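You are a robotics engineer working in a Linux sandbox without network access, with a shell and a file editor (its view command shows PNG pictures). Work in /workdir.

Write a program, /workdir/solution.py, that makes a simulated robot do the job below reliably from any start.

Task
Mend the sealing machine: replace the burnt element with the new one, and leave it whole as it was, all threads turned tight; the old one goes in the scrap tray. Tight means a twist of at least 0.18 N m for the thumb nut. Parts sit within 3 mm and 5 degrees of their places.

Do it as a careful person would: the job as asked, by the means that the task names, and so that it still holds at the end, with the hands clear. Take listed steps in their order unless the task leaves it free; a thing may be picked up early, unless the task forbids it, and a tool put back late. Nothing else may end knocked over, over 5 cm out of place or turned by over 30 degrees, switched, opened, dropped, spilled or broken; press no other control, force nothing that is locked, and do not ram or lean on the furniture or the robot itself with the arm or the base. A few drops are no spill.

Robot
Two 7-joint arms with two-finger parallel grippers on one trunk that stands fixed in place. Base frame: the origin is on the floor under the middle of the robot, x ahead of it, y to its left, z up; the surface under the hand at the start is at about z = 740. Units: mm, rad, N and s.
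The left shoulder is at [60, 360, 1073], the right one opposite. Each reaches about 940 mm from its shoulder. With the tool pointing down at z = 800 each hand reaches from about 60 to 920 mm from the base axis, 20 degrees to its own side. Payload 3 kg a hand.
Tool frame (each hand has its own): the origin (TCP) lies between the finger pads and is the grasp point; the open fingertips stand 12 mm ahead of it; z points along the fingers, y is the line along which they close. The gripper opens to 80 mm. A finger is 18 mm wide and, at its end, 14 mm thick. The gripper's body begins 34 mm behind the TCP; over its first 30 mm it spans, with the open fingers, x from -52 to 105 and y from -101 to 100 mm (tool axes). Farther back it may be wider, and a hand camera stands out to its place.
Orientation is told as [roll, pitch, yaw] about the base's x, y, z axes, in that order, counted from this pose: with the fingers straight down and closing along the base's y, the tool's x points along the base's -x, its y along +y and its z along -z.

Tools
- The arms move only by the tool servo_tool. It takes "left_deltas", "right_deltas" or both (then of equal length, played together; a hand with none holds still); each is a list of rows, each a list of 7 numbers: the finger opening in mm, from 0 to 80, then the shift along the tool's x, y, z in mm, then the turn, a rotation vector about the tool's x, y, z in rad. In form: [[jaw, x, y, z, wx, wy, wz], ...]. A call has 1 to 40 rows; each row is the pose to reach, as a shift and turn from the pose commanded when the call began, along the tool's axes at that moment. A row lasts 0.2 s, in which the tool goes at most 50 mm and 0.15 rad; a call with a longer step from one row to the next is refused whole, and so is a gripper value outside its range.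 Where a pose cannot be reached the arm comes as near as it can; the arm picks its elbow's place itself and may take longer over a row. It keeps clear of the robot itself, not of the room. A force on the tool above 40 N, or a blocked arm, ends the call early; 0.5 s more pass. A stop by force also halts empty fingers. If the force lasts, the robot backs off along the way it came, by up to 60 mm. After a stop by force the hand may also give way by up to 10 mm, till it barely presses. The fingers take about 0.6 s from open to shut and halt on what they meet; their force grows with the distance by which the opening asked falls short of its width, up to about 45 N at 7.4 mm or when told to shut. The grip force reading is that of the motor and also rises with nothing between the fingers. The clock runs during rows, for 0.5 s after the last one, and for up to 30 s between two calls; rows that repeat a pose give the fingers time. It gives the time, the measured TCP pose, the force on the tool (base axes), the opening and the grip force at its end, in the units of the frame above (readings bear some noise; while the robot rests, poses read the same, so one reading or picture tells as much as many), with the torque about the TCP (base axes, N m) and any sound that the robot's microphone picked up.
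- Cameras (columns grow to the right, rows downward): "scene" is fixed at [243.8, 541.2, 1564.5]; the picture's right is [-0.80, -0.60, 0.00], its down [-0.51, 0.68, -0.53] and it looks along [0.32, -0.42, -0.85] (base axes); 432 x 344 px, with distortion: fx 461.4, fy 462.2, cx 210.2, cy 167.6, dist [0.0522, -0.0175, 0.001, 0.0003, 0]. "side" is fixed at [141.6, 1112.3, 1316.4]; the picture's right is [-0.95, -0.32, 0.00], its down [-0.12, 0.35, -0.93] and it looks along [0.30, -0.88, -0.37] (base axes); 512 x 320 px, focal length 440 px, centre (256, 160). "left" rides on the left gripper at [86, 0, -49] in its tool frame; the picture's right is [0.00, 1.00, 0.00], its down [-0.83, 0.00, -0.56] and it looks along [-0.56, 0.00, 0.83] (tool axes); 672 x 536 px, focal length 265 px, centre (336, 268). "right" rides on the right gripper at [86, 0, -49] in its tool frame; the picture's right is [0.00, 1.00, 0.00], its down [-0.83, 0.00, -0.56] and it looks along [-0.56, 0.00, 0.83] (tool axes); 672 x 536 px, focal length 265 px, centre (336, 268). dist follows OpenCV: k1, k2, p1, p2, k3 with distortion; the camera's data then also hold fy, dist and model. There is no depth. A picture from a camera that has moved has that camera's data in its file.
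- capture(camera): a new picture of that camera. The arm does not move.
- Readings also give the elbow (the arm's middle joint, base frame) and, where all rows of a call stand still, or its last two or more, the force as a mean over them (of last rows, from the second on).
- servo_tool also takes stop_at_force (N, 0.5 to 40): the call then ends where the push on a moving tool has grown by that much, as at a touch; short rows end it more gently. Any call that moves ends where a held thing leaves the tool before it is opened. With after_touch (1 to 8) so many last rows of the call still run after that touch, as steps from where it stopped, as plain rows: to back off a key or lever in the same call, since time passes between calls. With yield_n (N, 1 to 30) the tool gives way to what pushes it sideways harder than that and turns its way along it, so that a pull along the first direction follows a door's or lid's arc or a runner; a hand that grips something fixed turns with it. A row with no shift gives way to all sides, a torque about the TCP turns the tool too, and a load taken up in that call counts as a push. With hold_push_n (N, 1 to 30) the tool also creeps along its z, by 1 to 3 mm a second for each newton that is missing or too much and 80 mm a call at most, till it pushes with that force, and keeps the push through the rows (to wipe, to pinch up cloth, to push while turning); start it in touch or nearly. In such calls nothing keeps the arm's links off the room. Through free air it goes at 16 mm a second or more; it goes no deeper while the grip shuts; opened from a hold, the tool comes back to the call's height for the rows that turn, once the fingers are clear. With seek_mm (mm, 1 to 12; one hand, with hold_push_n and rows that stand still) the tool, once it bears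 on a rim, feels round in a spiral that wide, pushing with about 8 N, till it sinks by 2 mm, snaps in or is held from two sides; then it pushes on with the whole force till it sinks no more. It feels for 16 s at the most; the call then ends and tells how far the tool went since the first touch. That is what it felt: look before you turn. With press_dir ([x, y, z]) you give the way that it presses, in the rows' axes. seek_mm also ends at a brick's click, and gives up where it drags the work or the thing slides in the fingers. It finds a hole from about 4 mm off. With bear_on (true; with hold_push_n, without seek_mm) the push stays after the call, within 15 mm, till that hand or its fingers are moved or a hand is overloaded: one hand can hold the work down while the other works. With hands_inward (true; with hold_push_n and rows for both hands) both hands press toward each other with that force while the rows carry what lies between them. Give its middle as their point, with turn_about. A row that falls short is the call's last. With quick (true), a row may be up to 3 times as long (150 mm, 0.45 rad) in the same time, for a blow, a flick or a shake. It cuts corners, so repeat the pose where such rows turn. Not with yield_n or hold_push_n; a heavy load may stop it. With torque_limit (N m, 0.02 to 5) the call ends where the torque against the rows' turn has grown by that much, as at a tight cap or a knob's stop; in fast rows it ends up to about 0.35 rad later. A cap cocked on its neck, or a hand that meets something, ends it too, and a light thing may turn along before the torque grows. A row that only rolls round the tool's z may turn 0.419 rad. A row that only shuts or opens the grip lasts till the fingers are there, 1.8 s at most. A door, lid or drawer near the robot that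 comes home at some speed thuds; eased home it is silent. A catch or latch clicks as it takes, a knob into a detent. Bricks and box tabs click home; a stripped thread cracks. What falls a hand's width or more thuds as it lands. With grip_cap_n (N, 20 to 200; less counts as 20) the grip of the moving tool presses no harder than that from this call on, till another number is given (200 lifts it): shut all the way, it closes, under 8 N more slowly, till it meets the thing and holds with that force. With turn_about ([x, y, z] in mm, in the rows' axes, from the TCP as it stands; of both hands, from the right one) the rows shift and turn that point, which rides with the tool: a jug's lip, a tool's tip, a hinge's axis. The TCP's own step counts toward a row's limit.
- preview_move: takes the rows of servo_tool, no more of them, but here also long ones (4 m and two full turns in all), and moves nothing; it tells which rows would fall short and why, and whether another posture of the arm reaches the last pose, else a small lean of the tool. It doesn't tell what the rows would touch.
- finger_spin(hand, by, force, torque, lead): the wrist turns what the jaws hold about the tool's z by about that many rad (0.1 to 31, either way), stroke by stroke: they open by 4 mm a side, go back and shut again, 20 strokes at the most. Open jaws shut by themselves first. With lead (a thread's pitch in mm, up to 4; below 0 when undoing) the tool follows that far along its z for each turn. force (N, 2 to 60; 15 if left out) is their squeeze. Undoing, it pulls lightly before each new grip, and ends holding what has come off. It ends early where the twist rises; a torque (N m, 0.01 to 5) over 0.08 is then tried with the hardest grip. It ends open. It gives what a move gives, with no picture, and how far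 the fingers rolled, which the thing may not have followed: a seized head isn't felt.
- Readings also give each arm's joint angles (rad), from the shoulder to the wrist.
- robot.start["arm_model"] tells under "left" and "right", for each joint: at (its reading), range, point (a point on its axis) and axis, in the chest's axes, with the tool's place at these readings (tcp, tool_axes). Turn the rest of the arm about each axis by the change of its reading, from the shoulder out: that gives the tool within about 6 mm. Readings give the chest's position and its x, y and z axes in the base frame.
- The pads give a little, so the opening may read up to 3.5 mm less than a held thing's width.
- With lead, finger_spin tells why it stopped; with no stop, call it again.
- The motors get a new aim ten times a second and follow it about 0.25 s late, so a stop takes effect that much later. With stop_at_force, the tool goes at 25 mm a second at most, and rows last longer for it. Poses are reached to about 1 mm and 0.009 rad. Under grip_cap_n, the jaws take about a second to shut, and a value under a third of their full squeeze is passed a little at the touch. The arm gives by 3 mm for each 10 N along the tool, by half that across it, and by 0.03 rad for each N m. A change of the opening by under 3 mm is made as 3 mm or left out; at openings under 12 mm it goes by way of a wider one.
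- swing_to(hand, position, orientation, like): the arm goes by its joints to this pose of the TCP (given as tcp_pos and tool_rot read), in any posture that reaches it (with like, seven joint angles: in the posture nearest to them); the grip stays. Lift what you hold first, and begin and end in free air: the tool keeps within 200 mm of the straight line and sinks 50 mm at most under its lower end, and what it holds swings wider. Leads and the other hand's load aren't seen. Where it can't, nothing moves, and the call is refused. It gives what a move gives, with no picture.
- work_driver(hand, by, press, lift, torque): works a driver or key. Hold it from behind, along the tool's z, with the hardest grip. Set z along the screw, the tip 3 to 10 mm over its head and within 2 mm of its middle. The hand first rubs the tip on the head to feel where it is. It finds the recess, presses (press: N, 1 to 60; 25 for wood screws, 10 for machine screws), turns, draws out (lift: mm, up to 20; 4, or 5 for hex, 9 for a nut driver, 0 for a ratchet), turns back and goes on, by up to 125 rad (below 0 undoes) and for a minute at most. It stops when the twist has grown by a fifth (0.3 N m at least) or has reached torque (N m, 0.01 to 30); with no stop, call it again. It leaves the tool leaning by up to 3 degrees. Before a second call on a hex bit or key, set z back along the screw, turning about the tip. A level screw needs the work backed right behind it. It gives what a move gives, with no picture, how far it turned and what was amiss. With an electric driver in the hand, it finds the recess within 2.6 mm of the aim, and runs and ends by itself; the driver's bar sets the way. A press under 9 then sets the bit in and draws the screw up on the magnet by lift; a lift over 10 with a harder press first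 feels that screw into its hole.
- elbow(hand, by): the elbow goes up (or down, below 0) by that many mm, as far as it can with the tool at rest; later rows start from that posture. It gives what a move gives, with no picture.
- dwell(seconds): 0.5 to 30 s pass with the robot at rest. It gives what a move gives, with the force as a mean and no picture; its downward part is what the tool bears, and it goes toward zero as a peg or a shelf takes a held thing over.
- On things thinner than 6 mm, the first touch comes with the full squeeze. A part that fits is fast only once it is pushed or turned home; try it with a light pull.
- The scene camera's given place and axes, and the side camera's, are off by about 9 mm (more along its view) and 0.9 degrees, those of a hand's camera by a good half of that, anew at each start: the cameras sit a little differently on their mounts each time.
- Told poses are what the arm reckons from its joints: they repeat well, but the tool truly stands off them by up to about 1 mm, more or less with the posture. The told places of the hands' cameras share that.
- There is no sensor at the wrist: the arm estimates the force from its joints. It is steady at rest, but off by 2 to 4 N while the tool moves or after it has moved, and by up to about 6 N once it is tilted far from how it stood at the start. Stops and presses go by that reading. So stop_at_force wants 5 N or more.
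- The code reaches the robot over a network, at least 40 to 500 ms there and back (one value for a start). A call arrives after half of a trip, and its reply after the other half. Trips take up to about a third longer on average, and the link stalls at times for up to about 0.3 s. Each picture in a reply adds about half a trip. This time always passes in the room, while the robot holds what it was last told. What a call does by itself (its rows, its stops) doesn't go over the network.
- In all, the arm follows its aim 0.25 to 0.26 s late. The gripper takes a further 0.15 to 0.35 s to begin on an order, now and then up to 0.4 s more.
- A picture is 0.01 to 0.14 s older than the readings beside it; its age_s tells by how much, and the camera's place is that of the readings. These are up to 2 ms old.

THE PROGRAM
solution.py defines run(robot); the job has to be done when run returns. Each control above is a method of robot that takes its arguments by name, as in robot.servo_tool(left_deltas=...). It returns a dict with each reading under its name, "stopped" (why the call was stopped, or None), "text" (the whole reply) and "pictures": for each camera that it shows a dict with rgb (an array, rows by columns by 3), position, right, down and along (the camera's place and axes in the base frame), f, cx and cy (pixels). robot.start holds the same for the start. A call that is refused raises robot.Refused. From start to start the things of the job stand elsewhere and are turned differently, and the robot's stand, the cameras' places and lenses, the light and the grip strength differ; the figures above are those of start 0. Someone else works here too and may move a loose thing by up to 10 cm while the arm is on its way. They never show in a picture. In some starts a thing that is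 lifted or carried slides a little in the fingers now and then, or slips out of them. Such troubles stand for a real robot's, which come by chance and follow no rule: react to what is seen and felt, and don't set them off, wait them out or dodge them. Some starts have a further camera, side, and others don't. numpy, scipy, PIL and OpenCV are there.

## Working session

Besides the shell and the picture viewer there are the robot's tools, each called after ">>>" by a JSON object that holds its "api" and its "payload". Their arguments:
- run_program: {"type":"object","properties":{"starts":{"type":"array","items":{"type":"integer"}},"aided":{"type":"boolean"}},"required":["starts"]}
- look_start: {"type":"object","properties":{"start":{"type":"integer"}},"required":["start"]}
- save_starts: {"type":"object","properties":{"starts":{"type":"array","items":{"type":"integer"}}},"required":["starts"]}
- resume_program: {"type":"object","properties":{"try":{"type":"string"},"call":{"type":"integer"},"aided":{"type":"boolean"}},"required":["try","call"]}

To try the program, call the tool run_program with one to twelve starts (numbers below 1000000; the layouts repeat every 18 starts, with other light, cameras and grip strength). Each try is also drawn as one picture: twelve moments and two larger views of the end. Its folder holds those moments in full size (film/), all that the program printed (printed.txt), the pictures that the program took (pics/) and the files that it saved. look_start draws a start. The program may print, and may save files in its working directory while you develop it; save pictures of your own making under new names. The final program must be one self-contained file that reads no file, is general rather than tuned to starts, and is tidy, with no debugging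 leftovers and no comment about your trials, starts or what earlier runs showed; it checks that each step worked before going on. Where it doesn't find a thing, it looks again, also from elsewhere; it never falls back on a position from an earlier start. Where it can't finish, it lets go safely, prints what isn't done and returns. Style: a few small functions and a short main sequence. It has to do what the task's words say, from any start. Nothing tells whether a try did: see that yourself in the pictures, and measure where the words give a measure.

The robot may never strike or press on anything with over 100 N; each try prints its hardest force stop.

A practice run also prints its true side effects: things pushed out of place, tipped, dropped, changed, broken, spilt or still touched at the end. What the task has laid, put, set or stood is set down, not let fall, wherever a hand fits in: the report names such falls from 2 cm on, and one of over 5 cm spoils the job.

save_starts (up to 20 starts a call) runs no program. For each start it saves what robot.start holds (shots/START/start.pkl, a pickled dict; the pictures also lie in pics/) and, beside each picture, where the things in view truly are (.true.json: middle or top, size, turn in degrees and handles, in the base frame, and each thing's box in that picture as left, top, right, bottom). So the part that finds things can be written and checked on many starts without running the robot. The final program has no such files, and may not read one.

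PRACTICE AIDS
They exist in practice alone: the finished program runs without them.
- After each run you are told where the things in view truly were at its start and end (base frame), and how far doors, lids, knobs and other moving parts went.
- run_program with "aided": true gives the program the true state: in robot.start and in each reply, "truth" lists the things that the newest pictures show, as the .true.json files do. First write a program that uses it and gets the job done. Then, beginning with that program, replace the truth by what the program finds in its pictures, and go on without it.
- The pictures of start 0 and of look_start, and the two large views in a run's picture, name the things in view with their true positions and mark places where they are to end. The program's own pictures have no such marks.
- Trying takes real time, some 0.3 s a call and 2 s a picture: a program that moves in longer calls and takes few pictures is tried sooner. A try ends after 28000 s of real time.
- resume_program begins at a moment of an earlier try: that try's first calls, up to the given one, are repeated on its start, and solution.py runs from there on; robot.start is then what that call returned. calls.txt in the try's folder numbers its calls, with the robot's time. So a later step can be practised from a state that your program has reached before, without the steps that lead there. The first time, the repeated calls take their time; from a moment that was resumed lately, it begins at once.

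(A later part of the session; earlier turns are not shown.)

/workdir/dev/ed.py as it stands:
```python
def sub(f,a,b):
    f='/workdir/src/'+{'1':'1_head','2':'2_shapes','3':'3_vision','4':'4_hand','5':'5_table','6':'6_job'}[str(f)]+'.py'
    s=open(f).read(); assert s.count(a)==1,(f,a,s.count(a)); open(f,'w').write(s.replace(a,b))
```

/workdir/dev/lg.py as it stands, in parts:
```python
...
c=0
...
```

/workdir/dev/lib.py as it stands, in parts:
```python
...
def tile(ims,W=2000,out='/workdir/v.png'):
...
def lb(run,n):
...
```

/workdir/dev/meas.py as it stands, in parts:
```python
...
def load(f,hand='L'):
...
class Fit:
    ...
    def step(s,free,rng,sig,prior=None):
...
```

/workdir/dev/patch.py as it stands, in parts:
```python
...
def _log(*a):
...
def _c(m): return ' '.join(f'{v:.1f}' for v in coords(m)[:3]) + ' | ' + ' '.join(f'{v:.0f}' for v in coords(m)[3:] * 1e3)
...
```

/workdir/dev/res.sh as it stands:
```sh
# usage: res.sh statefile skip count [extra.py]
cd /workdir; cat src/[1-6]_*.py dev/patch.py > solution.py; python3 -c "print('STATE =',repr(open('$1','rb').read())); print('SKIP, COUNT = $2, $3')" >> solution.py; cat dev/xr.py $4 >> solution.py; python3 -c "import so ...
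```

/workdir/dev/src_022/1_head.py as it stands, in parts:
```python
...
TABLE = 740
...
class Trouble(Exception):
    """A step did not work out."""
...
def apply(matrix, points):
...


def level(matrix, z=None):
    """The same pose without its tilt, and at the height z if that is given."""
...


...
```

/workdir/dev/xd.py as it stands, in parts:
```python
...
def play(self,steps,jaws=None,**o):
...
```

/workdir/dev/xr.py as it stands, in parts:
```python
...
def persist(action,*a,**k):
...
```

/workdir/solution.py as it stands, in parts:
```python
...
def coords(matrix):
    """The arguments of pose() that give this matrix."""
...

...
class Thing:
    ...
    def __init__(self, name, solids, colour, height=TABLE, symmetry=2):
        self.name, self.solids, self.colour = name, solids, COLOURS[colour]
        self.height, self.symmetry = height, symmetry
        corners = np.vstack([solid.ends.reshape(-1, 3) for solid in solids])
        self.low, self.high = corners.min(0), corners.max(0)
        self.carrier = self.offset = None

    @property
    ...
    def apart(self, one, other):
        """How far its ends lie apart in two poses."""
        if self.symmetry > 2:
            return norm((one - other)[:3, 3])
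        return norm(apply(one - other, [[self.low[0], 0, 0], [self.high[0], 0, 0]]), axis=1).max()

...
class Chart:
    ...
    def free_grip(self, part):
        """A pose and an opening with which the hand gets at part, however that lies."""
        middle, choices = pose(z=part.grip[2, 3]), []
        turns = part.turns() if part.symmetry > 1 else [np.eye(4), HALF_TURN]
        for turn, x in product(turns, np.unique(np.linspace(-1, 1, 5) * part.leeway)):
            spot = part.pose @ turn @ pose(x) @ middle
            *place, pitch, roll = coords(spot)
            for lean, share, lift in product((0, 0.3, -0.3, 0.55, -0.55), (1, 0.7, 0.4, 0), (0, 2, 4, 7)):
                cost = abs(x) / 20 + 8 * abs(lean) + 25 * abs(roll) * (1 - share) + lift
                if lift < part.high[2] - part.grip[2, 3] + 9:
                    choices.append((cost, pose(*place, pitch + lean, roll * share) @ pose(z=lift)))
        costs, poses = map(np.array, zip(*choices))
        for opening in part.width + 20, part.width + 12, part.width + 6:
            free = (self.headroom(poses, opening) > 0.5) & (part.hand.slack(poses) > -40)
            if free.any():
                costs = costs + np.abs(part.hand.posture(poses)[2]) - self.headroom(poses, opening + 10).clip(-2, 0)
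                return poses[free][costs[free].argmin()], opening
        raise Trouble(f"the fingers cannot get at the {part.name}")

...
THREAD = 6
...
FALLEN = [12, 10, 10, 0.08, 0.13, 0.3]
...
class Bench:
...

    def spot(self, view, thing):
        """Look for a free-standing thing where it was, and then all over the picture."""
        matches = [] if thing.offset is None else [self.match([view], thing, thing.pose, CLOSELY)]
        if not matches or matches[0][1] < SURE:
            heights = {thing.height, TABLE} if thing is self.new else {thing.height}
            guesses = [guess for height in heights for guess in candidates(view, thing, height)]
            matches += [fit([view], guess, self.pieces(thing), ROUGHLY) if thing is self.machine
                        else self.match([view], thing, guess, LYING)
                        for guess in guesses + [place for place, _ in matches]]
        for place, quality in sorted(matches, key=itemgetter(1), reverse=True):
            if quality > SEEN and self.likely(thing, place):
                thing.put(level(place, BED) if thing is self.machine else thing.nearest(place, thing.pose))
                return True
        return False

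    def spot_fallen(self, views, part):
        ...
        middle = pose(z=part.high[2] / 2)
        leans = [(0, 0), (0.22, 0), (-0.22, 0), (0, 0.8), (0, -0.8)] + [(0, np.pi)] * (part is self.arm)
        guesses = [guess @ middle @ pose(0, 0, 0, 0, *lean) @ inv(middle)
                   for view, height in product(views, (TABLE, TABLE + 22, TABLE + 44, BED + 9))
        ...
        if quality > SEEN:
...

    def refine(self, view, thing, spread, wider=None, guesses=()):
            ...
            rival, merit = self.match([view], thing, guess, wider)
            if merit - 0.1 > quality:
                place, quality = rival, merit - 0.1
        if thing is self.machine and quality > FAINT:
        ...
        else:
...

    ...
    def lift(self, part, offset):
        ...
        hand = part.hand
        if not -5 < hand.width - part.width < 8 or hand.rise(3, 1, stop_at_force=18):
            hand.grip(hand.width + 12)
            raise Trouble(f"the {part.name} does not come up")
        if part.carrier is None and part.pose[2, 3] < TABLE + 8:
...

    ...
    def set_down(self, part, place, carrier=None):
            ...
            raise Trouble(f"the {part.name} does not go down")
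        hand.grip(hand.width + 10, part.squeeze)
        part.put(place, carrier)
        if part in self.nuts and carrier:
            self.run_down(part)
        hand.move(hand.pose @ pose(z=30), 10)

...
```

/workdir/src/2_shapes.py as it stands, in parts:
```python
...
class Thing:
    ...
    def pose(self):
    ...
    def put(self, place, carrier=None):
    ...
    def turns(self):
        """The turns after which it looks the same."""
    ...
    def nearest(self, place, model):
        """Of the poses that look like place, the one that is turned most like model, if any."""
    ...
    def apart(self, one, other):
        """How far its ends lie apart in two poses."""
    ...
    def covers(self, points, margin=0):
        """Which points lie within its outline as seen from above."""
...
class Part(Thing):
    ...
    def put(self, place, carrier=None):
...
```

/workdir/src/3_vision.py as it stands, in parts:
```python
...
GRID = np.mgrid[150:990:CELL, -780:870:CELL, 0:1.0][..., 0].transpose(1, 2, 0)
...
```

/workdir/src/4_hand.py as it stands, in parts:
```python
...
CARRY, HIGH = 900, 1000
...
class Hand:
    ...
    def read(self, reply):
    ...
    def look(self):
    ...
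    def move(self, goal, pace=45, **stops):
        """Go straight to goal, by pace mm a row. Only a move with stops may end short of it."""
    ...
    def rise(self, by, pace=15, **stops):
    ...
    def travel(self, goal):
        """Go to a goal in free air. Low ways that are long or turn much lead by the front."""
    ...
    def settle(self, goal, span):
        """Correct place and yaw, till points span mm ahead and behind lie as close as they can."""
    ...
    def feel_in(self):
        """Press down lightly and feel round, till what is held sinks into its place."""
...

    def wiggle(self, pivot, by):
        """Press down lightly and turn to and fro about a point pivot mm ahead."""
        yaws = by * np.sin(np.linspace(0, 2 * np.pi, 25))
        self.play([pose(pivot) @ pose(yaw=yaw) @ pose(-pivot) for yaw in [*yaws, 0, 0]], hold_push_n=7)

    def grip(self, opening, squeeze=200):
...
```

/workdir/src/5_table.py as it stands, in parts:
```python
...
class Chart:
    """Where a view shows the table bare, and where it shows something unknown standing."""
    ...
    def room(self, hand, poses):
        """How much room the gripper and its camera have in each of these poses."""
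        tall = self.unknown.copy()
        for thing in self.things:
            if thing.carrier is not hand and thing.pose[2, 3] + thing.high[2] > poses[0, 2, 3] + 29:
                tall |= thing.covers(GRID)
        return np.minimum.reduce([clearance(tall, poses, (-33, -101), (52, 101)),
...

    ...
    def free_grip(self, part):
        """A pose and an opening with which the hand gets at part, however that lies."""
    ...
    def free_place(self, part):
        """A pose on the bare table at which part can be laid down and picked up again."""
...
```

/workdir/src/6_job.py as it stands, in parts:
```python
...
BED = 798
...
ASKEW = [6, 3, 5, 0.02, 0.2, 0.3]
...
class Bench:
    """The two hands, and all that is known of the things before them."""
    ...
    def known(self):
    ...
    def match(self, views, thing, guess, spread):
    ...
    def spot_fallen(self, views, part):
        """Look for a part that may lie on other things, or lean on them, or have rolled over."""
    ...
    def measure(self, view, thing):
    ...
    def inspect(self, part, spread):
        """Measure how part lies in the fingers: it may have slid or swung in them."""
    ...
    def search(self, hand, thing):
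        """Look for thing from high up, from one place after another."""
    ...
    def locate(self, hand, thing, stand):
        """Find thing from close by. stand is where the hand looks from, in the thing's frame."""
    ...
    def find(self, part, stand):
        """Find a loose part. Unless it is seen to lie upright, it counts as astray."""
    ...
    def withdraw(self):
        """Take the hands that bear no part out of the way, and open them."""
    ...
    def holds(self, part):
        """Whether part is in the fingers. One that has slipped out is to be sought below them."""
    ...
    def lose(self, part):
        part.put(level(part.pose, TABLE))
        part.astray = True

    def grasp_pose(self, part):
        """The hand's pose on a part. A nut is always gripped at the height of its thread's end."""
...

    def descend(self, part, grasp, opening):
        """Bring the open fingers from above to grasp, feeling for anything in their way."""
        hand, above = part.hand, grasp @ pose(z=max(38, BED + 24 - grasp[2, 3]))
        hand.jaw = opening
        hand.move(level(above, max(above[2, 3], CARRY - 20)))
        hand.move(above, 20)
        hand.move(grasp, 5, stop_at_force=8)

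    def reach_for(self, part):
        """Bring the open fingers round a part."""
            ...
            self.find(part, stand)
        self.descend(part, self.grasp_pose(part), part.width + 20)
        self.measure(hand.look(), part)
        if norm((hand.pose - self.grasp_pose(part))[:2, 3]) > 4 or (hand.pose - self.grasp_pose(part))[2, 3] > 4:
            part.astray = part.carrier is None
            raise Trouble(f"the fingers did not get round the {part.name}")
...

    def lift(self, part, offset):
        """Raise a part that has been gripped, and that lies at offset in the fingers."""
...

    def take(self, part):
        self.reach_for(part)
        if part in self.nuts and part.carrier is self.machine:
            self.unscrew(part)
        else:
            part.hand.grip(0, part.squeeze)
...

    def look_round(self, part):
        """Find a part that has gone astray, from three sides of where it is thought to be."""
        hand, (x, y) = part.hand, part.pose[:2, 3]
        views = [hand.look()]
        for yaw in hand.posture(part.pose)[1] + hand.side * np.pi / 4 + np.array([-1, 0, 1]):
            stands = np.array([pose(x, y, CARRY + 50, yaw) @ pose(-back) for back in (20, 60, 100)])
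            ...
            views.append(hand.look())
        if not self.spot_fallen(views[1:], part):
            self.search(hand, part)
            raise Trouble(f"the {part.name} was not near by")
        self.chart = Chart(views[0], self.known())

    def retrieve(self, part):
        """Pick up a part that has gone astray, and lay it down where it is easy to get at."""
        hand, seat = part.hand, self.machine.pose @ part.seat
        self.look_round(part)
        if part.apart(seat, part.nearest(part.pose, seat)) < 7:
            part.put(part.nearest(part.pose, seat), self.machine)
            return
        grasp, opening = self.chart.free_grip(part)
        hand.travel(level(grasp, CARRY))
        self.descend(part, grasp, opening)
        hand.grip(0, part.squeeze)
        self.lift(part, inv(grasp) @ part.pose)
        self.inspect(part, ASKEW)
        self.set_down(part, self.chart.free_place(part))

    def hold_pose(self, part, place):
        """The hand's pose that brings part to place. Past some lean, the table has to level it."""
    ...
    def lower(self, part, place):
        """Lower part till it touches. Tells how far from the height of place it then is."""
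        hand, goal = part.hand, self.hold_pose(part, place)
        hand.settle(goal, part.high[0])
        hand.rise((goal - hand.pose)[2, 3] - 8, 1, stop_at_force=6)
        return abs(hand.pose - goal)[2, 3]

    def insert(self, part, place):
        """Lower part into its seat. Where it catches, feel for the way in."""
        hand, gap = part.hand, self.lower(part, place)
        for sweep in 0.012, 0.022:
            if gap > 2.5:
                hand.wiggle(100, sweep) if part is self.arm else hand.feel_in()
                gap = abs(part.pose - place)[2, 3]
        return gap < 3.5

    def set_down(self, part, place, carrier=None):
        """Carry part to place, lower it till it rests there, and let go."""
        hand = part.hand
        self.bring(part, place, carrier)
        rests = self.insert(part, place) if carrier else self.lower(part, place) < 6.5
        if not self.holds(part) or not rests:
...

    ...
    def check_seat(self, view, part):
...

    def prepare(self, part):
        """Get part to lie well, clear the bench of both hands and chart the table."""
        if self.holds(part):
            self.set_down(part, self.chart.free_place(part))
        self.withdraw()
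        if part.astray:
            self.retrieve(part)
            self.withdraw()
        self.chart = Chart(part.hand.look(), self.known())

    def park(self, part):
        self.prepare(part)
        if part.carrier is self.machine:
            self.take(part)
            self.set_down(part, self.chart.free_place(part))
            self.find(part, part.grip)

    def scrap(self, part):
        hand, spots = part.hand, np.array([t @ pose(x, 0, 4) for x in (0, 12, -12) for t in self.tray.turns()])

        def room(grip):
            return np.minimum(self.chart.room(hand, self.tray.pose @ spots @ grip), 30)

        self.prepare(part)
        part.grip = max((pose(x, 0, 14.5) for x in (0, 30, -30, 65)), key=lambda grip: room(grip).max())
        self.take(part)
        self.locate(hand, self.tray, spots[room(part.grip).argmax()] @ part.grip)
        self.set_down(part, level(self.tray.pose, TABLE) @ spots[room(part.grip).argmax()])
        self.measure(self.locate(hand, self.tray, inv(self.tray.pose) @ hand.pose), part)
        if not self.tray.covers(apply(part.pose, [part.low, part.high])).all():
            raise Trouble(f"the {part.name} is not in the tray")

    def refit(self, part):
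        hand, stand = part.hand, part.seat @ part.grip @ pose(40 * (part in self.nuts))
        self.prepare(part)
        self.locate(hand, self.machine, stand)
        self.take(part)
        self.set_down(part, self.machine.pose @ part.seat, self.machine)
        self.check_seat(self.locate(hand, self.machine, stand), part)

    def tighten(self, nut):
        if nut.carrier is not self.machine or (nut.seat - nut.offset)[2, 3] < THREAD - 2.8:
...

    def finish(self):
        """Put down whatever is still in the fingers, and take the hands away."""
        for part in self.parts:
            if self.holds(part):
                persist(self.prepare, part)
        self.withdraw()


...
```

```bash
cd /workdir; python3 dev/lg.py 023_start10 a 512 532 | grep -v "s20" | cut -c1-150 | head -50; cat > /tmp/t.py <<'E'
import pickle,glob,re
for n in range(80,100):
    try: d=pickle.load(open(f'/workdir/runs/023_start10/v{n}.pkl','rb'))
    except: continue
    print(n,d['hand'],d['pose'][:3,3].round(),[(t['centre'],t['yaw'],t['tilt']) for t in d['truth'] if t['name']=='press arm' and 'centre' in t])
E
python3 /tmp/t.py
```

```text
 c512 l swing 385.4 340.0 1110.2 j3 0.106
 c513 l n2 cap 200 385.3 340.0 1110.3 0.003 -0.002 -0.003 w 79.6 F -2.0 0.3 -0.8
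LOOK v80 c514 right 386.1 -340.6 1109.0 | 0 3 6
 c515 r n13 509.6 -249.9 900.9 1.367 -0.002 -0.004 w 80.1 F 0.2 -0.7 -1.1
 c516 r n10 672.0 46.4 898.9 1.374 0.004 0.0 w 80.1 F 0.5 -1.4 -1.2
LOOK v81 c517 right 672.7 46.6 898.6 | 1374 2 -1
 v81 machine s3 q0.93 at 674.5 52.2 798.2 | -1774 0 -0 d 0.9 -0.5 0.2 | 1 0 -0
== take press arm c517 t1400 cpu56
 c518 r n10 506.7 -249.6 900.9 1.374 0.002 0.0 w 80.1 F 2.7 0.3 -1.4
 c519 r n10 509.7 -250.2 899.8 0.365 0.002 -0.002 w 80.1 F 1.1 0.2 -1.4
 c520 r n8 627.4 -445.6 899.5 0.359 -0.005 0.002 w 80.1 F -0.2 0.1 -0.3
LOOK v82 c521 right 627.5 -445.4 899.0 | 358 -5 2
 v82 press arm s3 q0.92 at 632.8 -443.7 739.3 | 365 -6 -1 d -0.0 -0.0 -0.0 | -0 -0 -0
 v82 press arm s4 q0.92 at 632.7 -443.8 739.1 | 365 -8 -3 d -0.1 -0.0 -0.2 | -0 -3 -2
 c522 r n3 627.7 -445.2 880.5 0.368 0.003 0.002 w 52.0 F 0.9 0.6 -0.8
 c523 r n5 627.8 -446.4 821.6 0.368 0.003 0.002 w 52.0 F 1.8 0.9 -0.2
 c524 r n14 saf 8 628.3 -445.9 797.0 0.366 0.002 -0.004 w 52.0 F 1.1 0.0 0.8 X r7 touch
LOOK v83 c525 right 628.2 -445.8 796.8 | 366 2 -2
 v83 press arm s3 q0.39 at 634.0 -446.9 739.3 | 330 -6 -1 d 0.0 -3.4 0.0 | -35 -0 0
 v83 press arm s4 q0.39 at 633.9 -446.5 741.3 | 333 -24 1 d 0.0 -3.0 2.0 | -32 -18 2
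!! TROUBLE take the press arm is not where it was
 -> take None 632.8 -443.7 739.3 | 365 -6 -1
!! TROUBLE refit the press arm is not where it was
 -> refit None 632.8 -443.7 739.3 | 365 -6 -1
== refit press arm c525 t1415 cpu57
 c526 r n9 627.7 -445.9 900.7 0.366 0.002 -0.002 w 52.0 F 2.4 0.8 -0.3
 c527 r n8 509.6 -249.6 900.1 0.363 -0.003 0.0 w 52.0 F 0.5 -0.3 -0.5
 c528 r n8 385.8 -340.2 1109.0 0.002 -0.003 -0.002 w 52.0 F 1.3 -0.1 0.3
 c529 r n2 cap 200 385.8 -340.2 1109.1 0.002 -0.003 -0.002 w 80.1 F 1.4 0.0 0.2
LOOK v84 c530 right 385.7 -340.2 1108.7 | 2 -4 -2
 c531 r n13 508.9 -249.6 900.0 1.368 0.0 0.005 w 80.1 F 1.1 0.0 1.4
 c532 r n10 672.9 47.3 901.0 1.367 0.0 -0.002 w 80.1 F 0.5 -0.1 -0.2
80 right [ 386. -341. 1109.] [([620.0, -449.0, 763.0], -159.0, 0)]
81 right [673.  47. 899.] [([620.0, -449.0, 763.0], -159.0, 0)]
82 right [ 627. -445.  899.] [([620.0, -449.0, 763.0], -159.0, 0)]
83 right [ 628. -446.  797.] [([599.0, -484.0, 760.0], -161.0, 178)]
84 right [ 386. -340. 1109.] [([599.0, -484.0, 760.0], -161.0, 178)]
85 right [673.  47. 901.] [([599.0, -484.0, 760.0], -161.0, 178)]
86 right [ 628. -445.  900.] [([599.0, -484.0, 760.0], -161.0, 178)]
87 right [ 387. -339. 1110.] [([599.0, -484.0, 760.0], -161.0, 178)]
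88 right [ 386. -119. 1110.] [([599.0, -484.0, 760.0], -161.0, 178)]
89 right [ 619. -241.  899.] [([599.0, -484.0, 760.0], -161.0, 178)]
90 right [643.  10. 900.] [([599.0, -484.0, 760.0], -161.0, 178)]
91 right [643.  11. 823.] [([599.0, -484.0, 760.0], -161.0, 178)]
92 right [ 386. -341. 1110.] [([599.0, -484.0, 760.0], -161.0, 178)]
93 right [622.  14. 950.] [([599.0, -484.0, 760.0], -161.0, 178)]
94 right [624.  -5. 950.] [([599.0, -484.0, 760.0], -161.0, 178)]
95 right [642. -15. 950.] [([599.0, -484.0, 760.0], -161.0, 178)]
96 right [ 387. -339. 1109.] [([599.0, -484.0, 760.0], -161.0, 178)]
97 right [668.  20. 950.] [([599.0, -484.0, 760.0], -161.0, 178)]
98 right [667.   1. 949.] [([599.0, -484.0, 760.0], -161.0, 178)]
99 right [685.  -9. 950.] [([599.0, -484.0, 760.0], -161.0, 178)]
```

```bash
cd /workdir; cat > dev/sl.py <<'E'
import sys,re,glob,pickle
for f in sorted(glob.glob(f'/workdir/runs/{sys.argv[1]}/log.txt')):
    L=[l.rstrip() for l in open(f)]; step=''
    for i,l in enumerate(L):
        if re.match('== (park|scrap|refit|tighten|survey)',l): step=l
        if 'left the tool' in l and l.startswith('  c'):
            pos=re.search(r'\[([-0-9., ]+)\]',l)[1]; name=' '.join(step.split()[2:4]); tr=None
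            for x in L[i:i+40]:
                m=re.match(r'LOOK v(\d+)',x)
                if m:
                    d=pickle.load(open(f.replace('log.txt',f'v{m[1]}.pkl'),'rb'))
                    tr=[(t['centre'],t['tilt']) for t in d['truth'] or [] if t['name']==name and 'centre' in t]
                    if tr: break
            print(f.split('/')[-2],step[3:].split(' c')[0] if 0 else ' '.join(step.split()[1:4]),pos,'->',tr)
E
python3 dev/sl.py '0[12]*'; ls runs | grep -c "^02[234]\|^019\|^021"
```

```text
019_start0 park tape cover 445.8, 455.8, 900.3 -> [([428.0, 391.0, 750.0], 7)]
021_start0 park thumb nut 521.6, -70.4, 836.2 -> [([626.0, 138.0, 809.0], 0), ([520.0, -71.0, 815.0], 0)]
022_start0 refit press arm 657.1, -396.7, 841.5 -> [([650.0, -411.0, 761.0], 51)]
022_start1 park thumb nut 460.6, 352.7, 817.4 -> [([462.0, 355.0, 746.0], 0), ([394.0, -199.0, 746.0], 0)]
022_start3 refit thumb nut 396.4, -376.9, 836.7 -> [([628.0, 138.0, 809.0], 0), ([396.0, -376.0, 746.0], 0)]
023_start11 park clamp frame 493.4, 93.9, 831.5 -> [([488.0, 66.0, 805.0], 0)]
023_start9 park press arm 359.3, 34.2, 900.0 -> [([362.0, 28.0, 841.0], 22)]
023_start9 scrap burnt element 360.1, 70.9, 829.8 -> [([360.0, 41.0, 802.0], 0)]
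024_start13 refit new element 542.9, 317.9, 874.7 -> [([556.0, 322.0, 760.0], 0)]
28
```

```bash
cd /workdir; python3 dev/lg.py 026_start24 s 250 330 | head -12; grep "LOOK v\(49\|5[0-5]\) " runs/026_start24/log.txt; cat > /tmp/t.py <<'E'
exec(open('/workdir/dev/lib.py').read())
b0,v0=lb('026_start24',50); b,v=lb('026_start24',54)
print([ (t.name,c(t.pose)) for t in b.known()])
ch=Chart(v0,[t for t in b.known()])
for h,f in zip(b.hands,v.d['state']['front']): h.front=np.array(f)
im=np.zeros(GRID.shape[:2]+(3,),np.uint8); im[ch.bare]=(0,120,0); im[ch.unknown]=(0,0,200)
for t in b.known(): im[t.covers(GRID)]+=np.uint8([200,0,0])
tile([cv2.resize(im[::-1,::-1],None,fx=1.6,fy=1.6),v0.rgb[::-1,::-1,::-1]])
print(c(b.old.grip),c(b.old.offset), b.hands[1].front, ch.edge)
E
python3 /tmp/t.py
```

```text
## DROPPED burnt element 550.7 -324.7 865.1 | 234 -7 -0
!! TROUBLE set_down dropped burnt element
 -> set_down right 0.3 -0.3 -14.3 | 3 -0 0
!! TROUBLE scrap dropped burnt element
 -> scrap right 0.3 -0.3 -14.3 | 3 -0 0
== scrap burnt element c250 t632 cpu48
== retrieve burnt element c254 t638 cpu48
## FALLEN True burnt element v50 551.8 -324.2 749.4 | 238 3 -27 true [([553.0, -323.0, 748.0], -166.0, 0)] 9s
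!! TROUBLE retrieve there is no room for the burnt element
 -> retrieve right 0.8 -0.3 -15.0 | 2 -5 1
!! TROUBLE scrap there is no room for the burnt element
 -> scrap right 0.8 -0.3 -15.0 | 2 -5 1
LOOK v49 c255 right 386.2 -340.4 1110.1 | -2 -1 0
LOOK v50 c258 right 539.5 -309.1 950.0 | -930 1 2
LOOK v51 c262 right 531.4 -326.5 949.9 | 73 5 1
LOOK v52 c266 right 540.8 -342.4 950.5 | 1072 2 -5
LOOK v53 c277 right 551.9 -323.8 901.0 | 236 7 -31Traceback (most recent call last):
  File "/tmp/t.py", line 2, in <module>
    b0,v0=lb('026_start24',50); b,v=lb('026_start24',54)
                                    ~~^^^^^^^^^^^^^^^^^^
  File "<string>", line 42, in lb
  File "<string>", line 6, in loadv
FileNotFoundError: [Errno 2] No such file or directory: '/workdir/runs/026_start24/v54.pkl'
```

View /workdir/v.png

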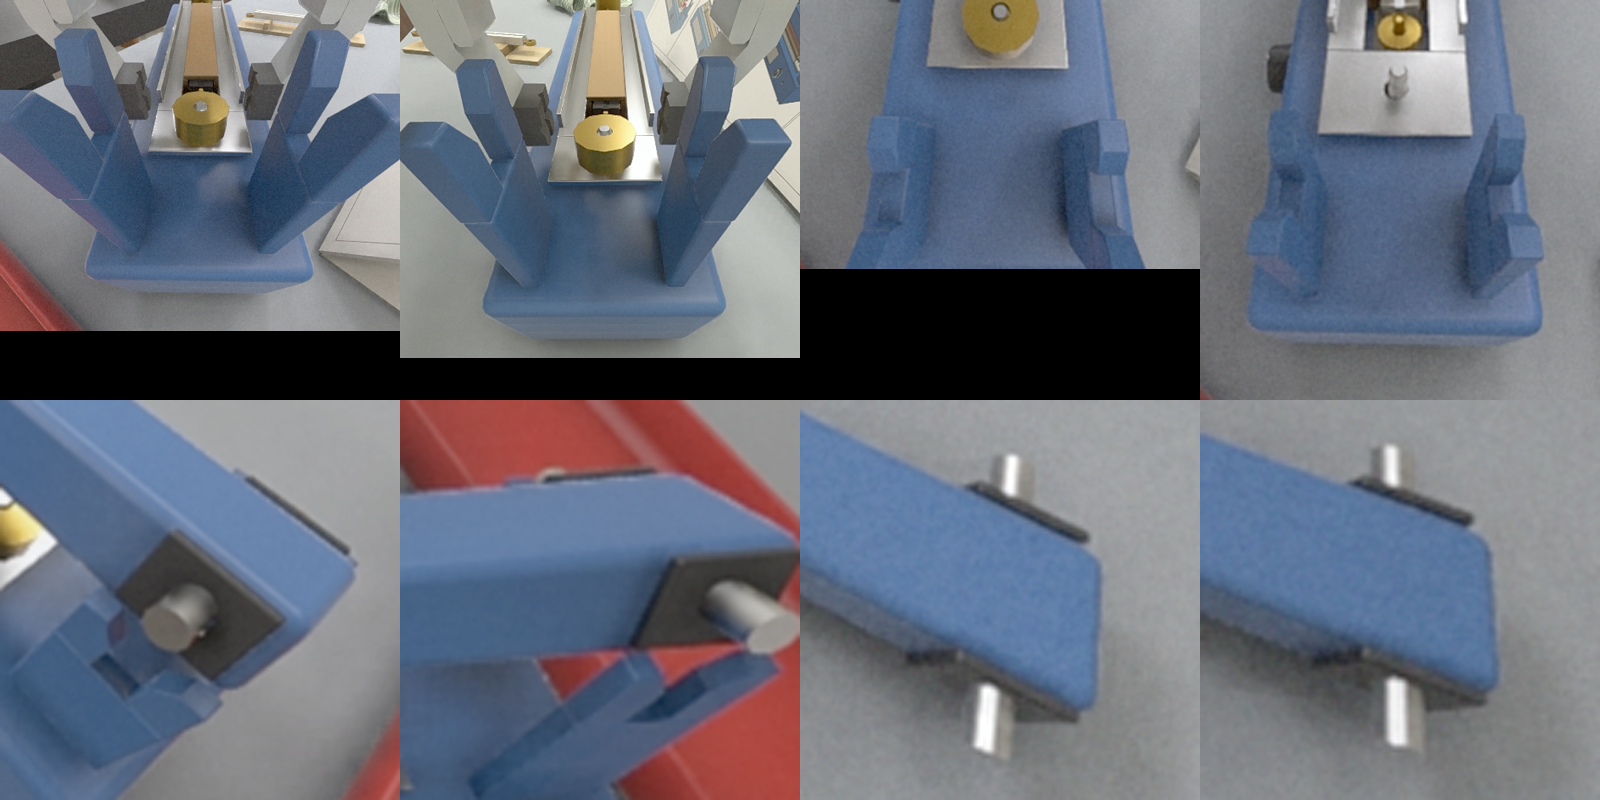

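```bash
cd /workdir; sed -i "s/lb('026_start24',50); b,v=lb('026_start24',54)/lb('026_start24',49); b,v=lb('026_start24',53)/" /tmp/t.py; python3 /tmp/t.py
```

```text
[('machine', '595.1 4.3 798.0 | -1906 0 0'), ('scrap tray', '550.8 -325.0 740.7 | 237 5 0'), ('spares rest', '607.9 239.5 740.0 | 2999 0 0'), ('press arm', '648.8 -484.2 739.8 | 466 -1 -0'), ('thumb nut', '472.0 -230.4 740.0 | 1000 -0 -0'), ('thumb nut', '505.8 349.7 740.0 | -949 -0 0'), ('clamp frame', '477.7 544.3 740.1 | -1747 -1 -0'), ('tape cover', '780.7 259.4 739.9 | 1524 -0 -0'), ('burnt element', '551.9 -324.3 886.5 | 236 7 -31'), ('new element', '607.9 239.5 739.9 | 2999 0 0')]
0.0 0.0 14.5 | 0 0 0 0.0 0.0 -14.5 | -0 0 0 [ 503 -250  900] 396.0
```

View /workdir/v.png

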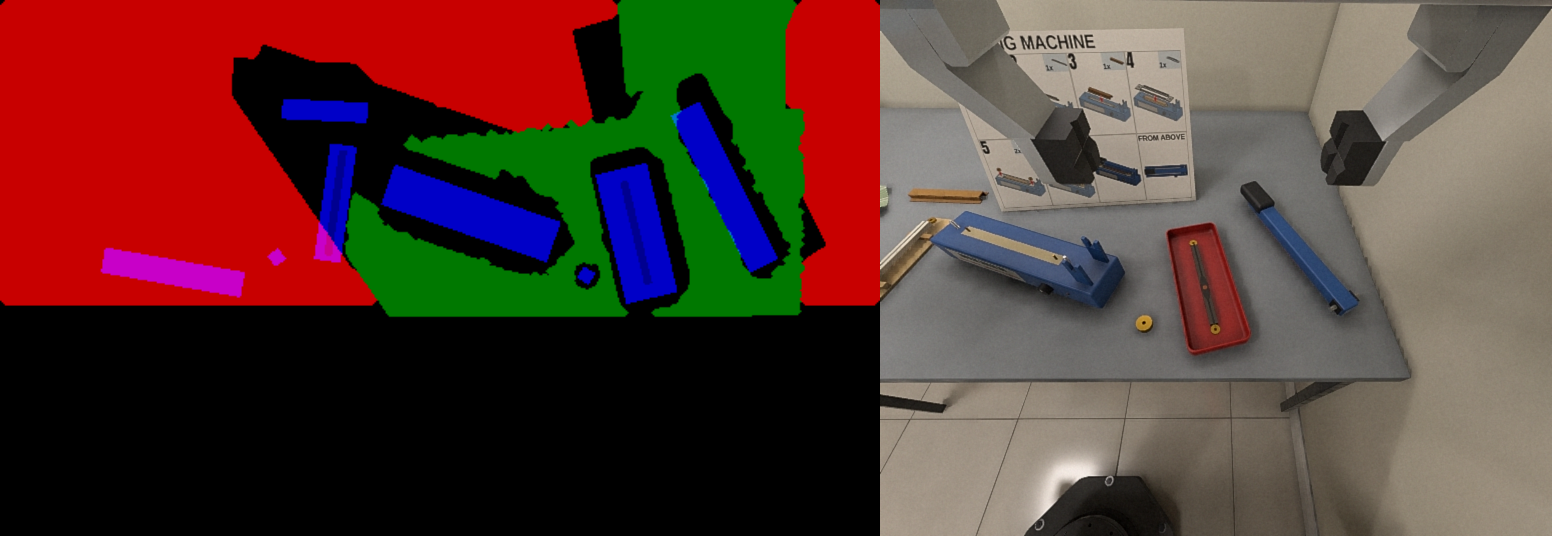

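```bash
cd /workdir; rm -rf dev/src_026; cp -r src dev/src_026; cat > /tmp/e.py <<'E'
exec(open('/workdir/dev/ed.py').read())
sub(4,'''    def wiggle(self, pivot, by):
        """Press down lightly and turn to and fro about a point pivot mm ahead."""
        yaws = by * np.sin(np.linspace(0, 2 * np.pi, 25))
        self.play([pose(pivot) @ pose(yaw=yaw) @ pose(-pivot) for yaw in [*yaws, 0, 0]], hold_push_n=7)
''','''    def wiggle_down(self, depth):
        """Go down slowly while turning a little to and fro."""
        shares = np.r_[np.linspace(0, 1, 37), 1, 1]
        poses = [pose(z=-depth * s) @ self.pose @ pose(yaw=0.018 * np.sin(6 * np.pi * s)) for s in shares]
        self.play(inv(self.pose) @ poses, stop_at_force=12)
''')
sub(5,'''        tall = self.unknown.copy()
        for thing in self.things:
            if thing.carrier is not hand and thing.pose[2, 3] + thing.high[2] > poses[0, 2, 3] + 29:
''','''        tall, lowest = self.unknown.copy(), poses[0, 2, 3] + 29 - 100 * norm(poses[0, 2, :2])
        for thing in self.things:
            if thing.carrier is not hand and thing.pose[2, 3] + thing.high[2] > lowest:
''')
sub(6,'''    def descend(self, part, grasp, opening):
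        """Bring the open fingers from above to grasp, feeling for anything in their way."""
        hand, above = part.hand, grasp @ pose(z=max(38, BED + 24 - grasp[2, 3]))
        hand.jaw = opening
        hand.move(level(above, max(above[2, 3], CARRY - 20)))
        hand.move(above, 20)
        hand.move(grasp, 5, stop_at_force=8)
''','''    def approach(self, hand, grasp, opening):
        """Bring the open fingers to just above grasp."""
        above = grasp @ pose(z=max(38, BED + 24 - grasp[2, 3]))
        hand.jaw = opening
        hand.move(level(above, max(above[2, 3], CARRY - 20)))
        hand.move(above, 20)
''')
sub(6,'''        self.descend(part, self.grasp_pose(part), part.width + 20)
        self.measure(hand.look(), part)
        if norm((hand.pose - self.grasp_pose(part))[:2, 3]) > 4 or (hand.pose - self.grasp_pose(part))[2, 3] > 4:
''','''        self.approach(hand, self.grasp_pose(part), part.width + 20)
        self.measure(hand.look(), part)
        hand.move(self.grasp_pose(part), 3, stop_at_force=8)
        self.measure(hand.look(), part)
        miss = (hand.pose - self.grasp_pose(part))[:3, 3]
        if max(norm(miss[:2]), miss[2]) > 4:
''')
sub(6,'''    def take(self, part):
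        self.reach_for(part)
''','''    def take(self, part):
        if part.astray:
            return self.retrieve(part)
        self.reach_for(part)
''')
sub(6,'''        """Find a part that has gone astray, from three sides of where it is thought to be."""
        hand, (x, y) = part.hand, part.pose[:2, 3]
        views = [hand.look()]
''','''        """Find a part that has gone astray, from three sides of where it is thought to be."""
        hand, (x, y), views = part.hand, part.pose[:2, 3], []
''')
sub(6,'''        if not self.spot_fallen(views[1:], part):
            self.search(hand, part)
            raise Trouble(f"the {part.name} was not near by")
        self.chart = Chart(views[0], self.known())

    def retrieve(self, part):
        """Pick up a part that has gone astray, and lay it down where it is easy to get at."""
        hand, seat = part.hand, self.machine.pose @ part.seat
        self.look_round(part)
        if part.apart(seat, part.nearest(part.pose, seat)) < 7:
            part.put(part.nearest(part.pose, seat), self.machine)
            return
        grasp, opening = self.chart.free_grip(part)
        hand.travel(level(grasp, CARRY))
        self.descend(part, grasp, opening)
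        hand.grip(0, part.squeeze)
        self.lift(part, inv(grasp) @ part.pose)
        self.inspect(part, ASKEW)
        self.set_down(part, self.chart.free_place(part))
''','''        if not self.spot_fallen(views, part):
            self.search(hand, part)
            raise Trouble(f"the {part.name} was not near by")
        seat = self.machine.pose @ part.seat
        if part.apart(seat, part.nearest(part.pose, seat)) < 7:
            part.put(part.nearest(part.pose, seat), self.machine)

    def retrieve(self, part):
        """Pick up a part that has gone astray, in whatever way the fingers get at it."""
        hand, (grasp, opening) = part.hand, self.chart.free_grip(part)
        hand.travel(level(grasp, CARRY))
        self.approach(hand, grasp, opening)
        hand.move(grasp, 3, stop_at_force=8)
        hand.grip(0, part.squeeze)
        self.lift(part, inv(grasp) @ part.pose)
        self.inspect(part, ASKEW)
''')
sub(6,'''        hand, goal = part.hand, self.hold_pose(part, place)
        hand.settle(goal, part.high[0])
        hand.rise((goal - hand.pose)[2, 3] - 8, 1, stop_at_force=6)
        return abs(hand.pose - goal)[2, 3]

    def insert(self, part, place):
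        """Lower part into its seat. Where it catches, feel for the way in."""
        hand, gap = part.hand, self.lower(part, place)
        for sweep in 0.012, 0.022:
            if gap > 2.5:
                hand.wiggle(100, sweep) if part is self.arm else hand.feel_in()
                gap = abs(part.pose - place)[2, 3]
        return gap < 3.5
''','''        hand, goal = part.hand, self.hold_pose(part, place)
        hand.settle(goal, part.high[0])
        hand.rise((goal - hand.pose)[2, 3] - 8, 1, stop_at_force=6)
        return abs(hand.pose - goal)[2, 3]

    def insert(self, part, place):
        """Lower part into its seat, feeling for the way in. Tells whether it got there."""
        hand, goal = part.hand, self.hold_pose(part, place)
        if part is self.arm:
            hand.settle(pose(z=27) @ goal, part.high[0])
            hand.wiggle_down((hand.pose - goal)[2, 3] - 17)
            return self.lower(part, place) < 5
        gap = self.lower(part, place)
        for _ in range(2):
            if gap > 2.5:
                hand.feel_in()
                gap = abs(hand.pose - goal)[2, 3]
        return gap < 3.5
''')
sub(6,'''        if part is self.arm:
            hand.settle(pose(z=27) @ goal, part.high[0])
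''','''        if part is self.arm:
            hand.move(pose(z=27) @ goal, 2, stop_at_force=10)
            hand.settle(goal, part.high[0])
''')
sub(6,"else self.lower(part, place) < 6.5","else self.lower(part, place) < 16")
s=open('/workdir/src/6_job.py').read()
a=s.index('    def prepare(self, part):'); b=s.index('    def tighten(self, nut):')
s=s[:a]+'''    def prepare(self, part):
        """Clear the bench of both hands, chart the table, and find part if it has gone astray."""
        self.withdraw()
        view = part.hand.look()
        self.chart = Chart(view, self.known())
        if part.astray:
            self.look_round(part)
            self.chart = Chart(view, self.known())

    def park(self, part):
        """Lay part on the table, where it is easy to pick up again."""
        if not self.holds(part):
            self.prepare(part)
            self.take(part)
        self.set_down(part, self.chart.free_place(part))
        self.find(part, part.grip)

    def in_tray(self, part):
        ends = apply(part.pose, [part.low, part.high])
        return self.tray.covers(ends).all() and ends[:, 2].max() < TABLE + 24

    def scrap(self, part):
        hand, tray = part.hand, self.tray
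        spots = np.array([turn @ pose(x, 0, 4) for x in (0, 12, -12) for turn in tray.turns()])

        def room(grip):
            return np.minimum(self.chart.room(hand, tray.pose @ spots @ grip), 30)

        if not self.holds(part):
            self.prepare(part)
            if self.in_tray(part):
                return
            if not part.astray:
                part.grip = max((pose(x, 0, 14.5) for x in (0, 30, -30, 65)), key=lambda g: room(g).max())
            self.take(part)
        grip = inv(part.offset)
        self.locate(hand, tray, spots[room(grip).argmax()] @ grip)
        self.set_down(part, level(tray.pose, TABLE) @ spots[room(grip).argmax()])
        part.astray = True
        self.measure(self.locate(hand, tray, inv(tray.pose) @ hand.pose), part)
        if not self.in_tray(part):
            raise Trouble(f"the {part.name} is not in the tray")

    def refit(self, part):
        hand, stand = part.hand, part.seat @ part.grip @ pose(40 * (part in self.nuts))
        if self.holds(part) or part.astray:
            self.park(part)
        self.prepare(part)
        self.locate(hand, self.machine, stand)
        self.take(part)
        self.set_down(part, self.machine.pose @ part.seat, self.machine)
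        self.check_seat(self.locate(hand, self.machine, stand), part)

'''+s[b:]
open('/workdir/src/6_job.py','w').write(s)
sub(6,'''        for part in self.parts:
            if self.holds(part):
                persist(self.prepare, part)
        self.withdraw()
''','''        for part in filter(self.holds, self.parts):
            persist(self.park, part, tries=3)
        self.withdraw()
''')
sub(6,'''        part.put(level(part.pose, TABLE))
        part.astray = True
''','''        part.put(level(part.pose, TABLE))
        part.astray = True
''')
E
python3 /tmp/e.py; cat dev/xr.py; cat dev/build.sh
```

```text
# resume from a saved state: skip SKIP steps, do COUNT steps
def _restore(b):
    st=pickle.loads(STATE); _st['bench']=b
    who={'left':b.hands[0],'right':b.hands[1],'machine':b.machine,None:None}
    for t,(c,o) in zip(_all(b),st['things']): t.carrier=who[c]; t.offset=None if o is None else np.array(o)
    for h,(m,c,br,j) in zip(b.hands,st['hands']): h.mount,h.cast,h.bracket,h.jaw=np.array(m),np.array(c),np.array(br),j
    for p,a in zip(b.parts,st.get('astray',[False]*9)): p.astray=a
    for h,f in zip(b.hands,st.get('front',[[480,300,900],[480,-250,900]])): h.front=np.array(f)
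    if any(p.astray for p in b.parts):
        h=[p.hand for p in b.parts if p.astray][0]; b.withdraw(); b.chart=Chart(h.look(),b.known())
Bench.survey=_restore
_persist=persist; _k=[0]
def persist(action,*a,**k):
    if action.__name__ in ('park','scrap','refit','tighten'):
        _k[0]+=1
        if not SKIP<_k[0]<=SKIP+COUNT: return
    return _persist(action,*a,**k)
_run2=run
def run(robot):
    robot.start['pictures']={h:dict(position=[0,0,0],right=[1,0,0],down=[0,1,0],along=[0,0,1]) for h in ('left','right')}
    _run2(robot)
cd /workdir; cat src/[1-6]_*.py > solution.py; [ "$1" = clean ] || cat dev/patch.py >> solution.py; python3 -c "import solution" 
```

```bash
cd /workdir; cat > /tmp/x.py <<'E'

_ins=Bench.insert; _err=[0]
def insert(self,part,place):
    r=_ins(self,part,place@pose(0,_err[0])); _log('## INSERT',_err[0],r,_c(part.hand.pose)); return r
Bench.insert=insert
_refit=Bench.refit
def refit(self,part):
    for e in 0,2.5,-1.5,3.5,-2.5,1:
        _err[0]=e
        try: _refit(self,part)
        except Trouble as t: _log('## FAILED',t)
        _log('## TRUE',[(t['name'],t['centre'],t['yaw'],t['tilt']) for t in _st['truth'] if t['name'] in ('press arm','clamp frame') and 'centre' in t])
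Bench.refit=refit
E
sh dev/res.sh runs/026_start20/s617.pkl 13 1 /tmp/x.py && echo ok
```

```text
ok
```

>>> {"api": "resume_program", "payload": {"try": "026_start20", "call": 617, "aided": true}}

```text
start 20: the program ran to its end; ended at 1996 s after 258 calls; force stops 0; side effects: none; picture: runs/027_start20/film.png
truly, at the start (base frame, mm): sealing machine middle [572.0, 37.0, 795.0], turned -122.0 degrees; new element middle [579.0, 363.0, 760.0], turned 27.0 degrees; tape cover middle [587.0, 51.0, 804.0], turned -122.0 degrees; clamp frame middle [587.0, 51.0, 805.0], turned -122.0 degrees; press arm middle [581.0, 40.0, 834.0], turned -122.0 degrees; thumb nut middle [649.0, 150.0, 809.0], turned -122.0 degrees; thumb nut middle [526.0, -48.0, 809.0], turned -122.0 degrees; burnt element middle [587.0, 51.0, 802.0], turned -122.0 degrees; scrap tray top [656.0, -251.0, 744.0], turned 87.0 degrees; spares rest middle [579.0, 363.0, 748.0], turned -63.0 degrees; scrap tray middle [656.0, -251.0, 752.0], turned -93.0 degrees
truly, at the end (base frame, mm): sealing machine middle [572.0, 37.0, 795.0], turned -122.0 degrees; new element middle [588.0, 51.0, 802.0], turned -122.0 degrees; tape cover middle [588.0, 51.0, 804.0], turned -122.0 degrees; clamp frame middle [589.0, 51.0, 805.0], turned -122.0 degrees; press arm middle [580.0, 40.0, 834.0], turned -122.0 degrees; thumb nut middle [649.0, 150.0, 809.0], turned 18.0 degrees; thumb nut middle [525.0, -48.0, 808.0], turned -71.0 degrees; burnt element middle [652.0, -250.0, 748.0], turned -3.0 degrees; scrap tray top [656.0, -251.0, 744.0], turned 87.0 degrees; spares rest middle [579.0, 363.0, 748.0], turned -63.0 degrees
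```

```bash
cd /workdir; python3 dev/lg.py 027_start20 f | grep "##\|!!\|saf 12\|saf 6" | cut -c1-170
```

```text
 c31 r n39 saf 12 586.4 48.5 852.9 1.009 -0.007 0.005 w 32.0 F 0.3 -1.7 -1.6
 c33 r n27 saf 6 586.1 48.3 836.4 1.012 -0.009 0.005 w 32.0 F 1.1 -0.4 -0.4 X r20 touch
## INSERT 0 True 586.1 48.3 836.4 | 1012 -9 5
## TRUE [('clamp frame', [589.0, 51.0, 805.0], -122.0, 0), ('press arm', [581.0, 39.0, 834.0], -122.0, 0)]
 c70 r n39 saf 12 584.4 50.1 853.8 1.015 0.002 0.01 w 32.0 F 3.6 -1.1 0.4
 c76 r n28 saf 6 584.4 49.6 836.4 1.013 -0.002 0.005 w 32.0 F 0.7 -2.2 -1.3 X r23 touch
## INSERT 2.5 True 584.4 49.6 836.4 | 1013 -2 5
## TRUE [('clamp frame', [589.0, 51.0, 805.0], -122.0, 0), ('press arm', [579.0, 41.0, 834.0], -122.0, 0)]
 c116 r n39 saf 12 587.1 47.0 853.8 1.004 0.0 0.0 w 32.0 F 0.0 0.0 -0.8
 c122 r n28 saf 6 588.0 46.4 840.3 1.016 0.007 0.002 w 32.2 F -1.7 -0.2 -1.4 X r18 touch
## INSERT -1.5 True 588.0 46.4 840.3 | 1016 7 2
!! TROUBLE refit the press arm does not sit right
## FAILED the press arm does not sit right
## TRUE [('clamp frame', [589.0, 51.0, 805.0], -122.0, 0), ('press arm', [583.0, 39.0, 834.0], -123.0, 0)]
 c159 r n39 saf 12 584.1 50.3 854.2 1.018 0.0 0.002 w 32.0 F 1.2 -0.8 -2.3
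 c164 r n28 saf 6 584.5 49.6 839.7 1.014 0.007 -0.005 w 32.0 F 0.9 -3.4 0.6 X r18 touch
## INSERT 3.5 True 584.5 49.6 839.7 | 1014 7 -5
## TRUE [('clamp frame', [589.0, 51.0, 805.0], -122.0, 0), ('press arm', [579.0, 40.0, 834.0], -122.0, 0)]
 c205 r n39 saf 12 587.7 47.1 853.3 1.0 -0.002 0.004 w 32.0 F -1.8 -1.2 -1.4
 c210 r n28 saf 6 588.4 47.8 841.1 1.016 -0.002 0.002 w 32.1 F -4.8 1.0 0.8 X r16 touch
## INSERT -2.5 True 588.4 47.8 841.1 | 1016 -2 2
!! TROUBLE refit the press arm does not sit right
## FAILED the press arm does not sit right
## TRUE [('clamp frame', [589.0, 51.0, 805.0], -122.0, 0), ('press arm', [583.0, 39.0, 834.0], -123.0, 0)]
 c245 r n39 saf 12 585.7 50.6 853.5 1.021 0.012 0.0 w 32.0 F -1.1 -1.3 1.1
 c250 r n28 saf 6 585.6 49.5 838.1 1.021 0.012 0.0 w 32.0 F -2.5 0.2 -0.3 X r18 touch
## INSERT 1 True 585.6 49.5 838.1 | 1021 12 0
## TRUE [('clamp frame', [589.0, 51.0, 805.0], -122.0, 0), ('press arm', [580.0, 40.0, 834.0], -122.0, 0)]
```

```bash
cd /workdir; cat > /tmp/e.py <<'E'
exec(open('/workdir/dev/ed.py').read())
sub(6,"return self.lower(part, place) < 5\n","return self.lower(part, place) < 6.5\n")
sub(6,'''            if merit - 0.1 > quality:
''','''            if merit - 0.1 > quality and not self.sunk(thing, rival):
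''')
sub(6,'''    def spot(self, view, thing):
''','''    def sunk(self, part, place):
        """Whether a part on the machine would lie deeper at place than it can."""
        depth = BED + part.seat[2, 3] - apply(place, [[part.low[0], 0, 0], [part.high[0], 0, 0]])[:, 2].min()
        return part.carrier is self.machine and depth > 2.5 + THREAD * (part in self.nuts)

    def spot(self, view, thing):
''')
sub(6,'''        depth = BED + part.seat[2, 3] - apply(place, [[part.low[0], 0, 0], [part.high[0], 0, 0]])[:, 2].min()
        return part.carrier is self.machine and depth > 2.5 + THREAD * (part in self.nuts)
''','''        return part.carrier is self.machine and (
            apply(place, part.ends)[:, 2].min() < BED + part.seat[2, 3] - THREAD * (part in self.nuts) - 2.5)
''')
sub(2,'''        self.carrier = self.offset = None
''','''        self.ends = np.array([self.low, self.high]) * [1, 0, 0]
        self.carrier = self.offset = None
''')
sub(2,"apply(one - other, [[self.low[0], 0, 0], [self.high[0], 0, 0]])","apply(one - other, self.ends)")
sub(6,'''        leans = [(0, 0), (0.22, 0), (-0.22, 0), (0, 0.8), (0, -0.8)] + [(0, np.pi)] * (part is self.arm)
''','''        rolls = [0, 0.8, -0.8] + [2.3, -2.3, np.pi] * (part is self.arm)
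        leans = [(0.22, 0), (-0.22, 0)] + [(0, roll) for roll in rolls]
''')
sub(6,'''        if not -5 < hand.width - part.width < 8 or hand.rise(3, 1, stop_at_force=18):
            hand.grip(hand.width + 12)
''','''        if not -5 < hand.width - part.width < (10 if part.astray else 3) or hand.rise(3, 1, stop_at_force=18):
            hand.grip(hand.width + 12)
            part.astray = part.carrier is None
''')
sub(6,'''        hand.grip(hand.width + 10, part.squeeze)
        part.put(place, carrier)
''','''        hand.grip(hand.width + 10, part.squeeze)
        rolled = abs(coords(part.pose)[5]) > 0.35
        part.put(place, carrier)
        part.astray = rolled
''')
sub(6,'''        self.set_down(part, self.chart.free_place(part))
        self.find(part, part.grip)
''','''        self.set_down(part, self.chart.free_place(part))
        if part.astray:
            raise Trouble(f"the {part.name} may not be upright yet")
        self.find(part, part.grip)
''')
sub(5,'''            *place, pitch, roll = coords(spot)
''','''            *place, pitch, roll = coords(spot)
            roll = np.clip(roll, -0.6, 0.6)
''')
sub(6,"tries=8","tries=10")
E
python3 /tmp/e.py; ls runs/023_start10/s5*.pkl; sh dev/res.sh runs/023_start10/s525.pkl 13 1; cat >> solution.py <<'E'
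_sf=Bench.spot_fallen
def spot_fallen(self,views,part):
    t0=time.process_time(); r=_sf(self,views,part)
    ts=[t for t in (_st['truth'] or []) if t['name']==part.name and 'centre' in t]
    _log('## FALLEN',r,part.name,f'v{views[0].n}',_c(part.pose@pose(*(part.low+part.high)/2)),'true',[(t['centre'],t['yaw'],t['tilt']) for t in ts],f'{time.process_time()-t0:.0f}s'); return r
Bench.spot_fallen=spot_fallen
E
tail -6 solution.py > dev/xf.py; python3 -c "import solution" && echo ok
```

```text
runs/023_start10/s507.pkl
runs/023_start10/s525.pkl
runs/023_start10/s555.pkl
runs/023_start10/s573.pkl
runs/023_start10/s588.pkl
ok
```

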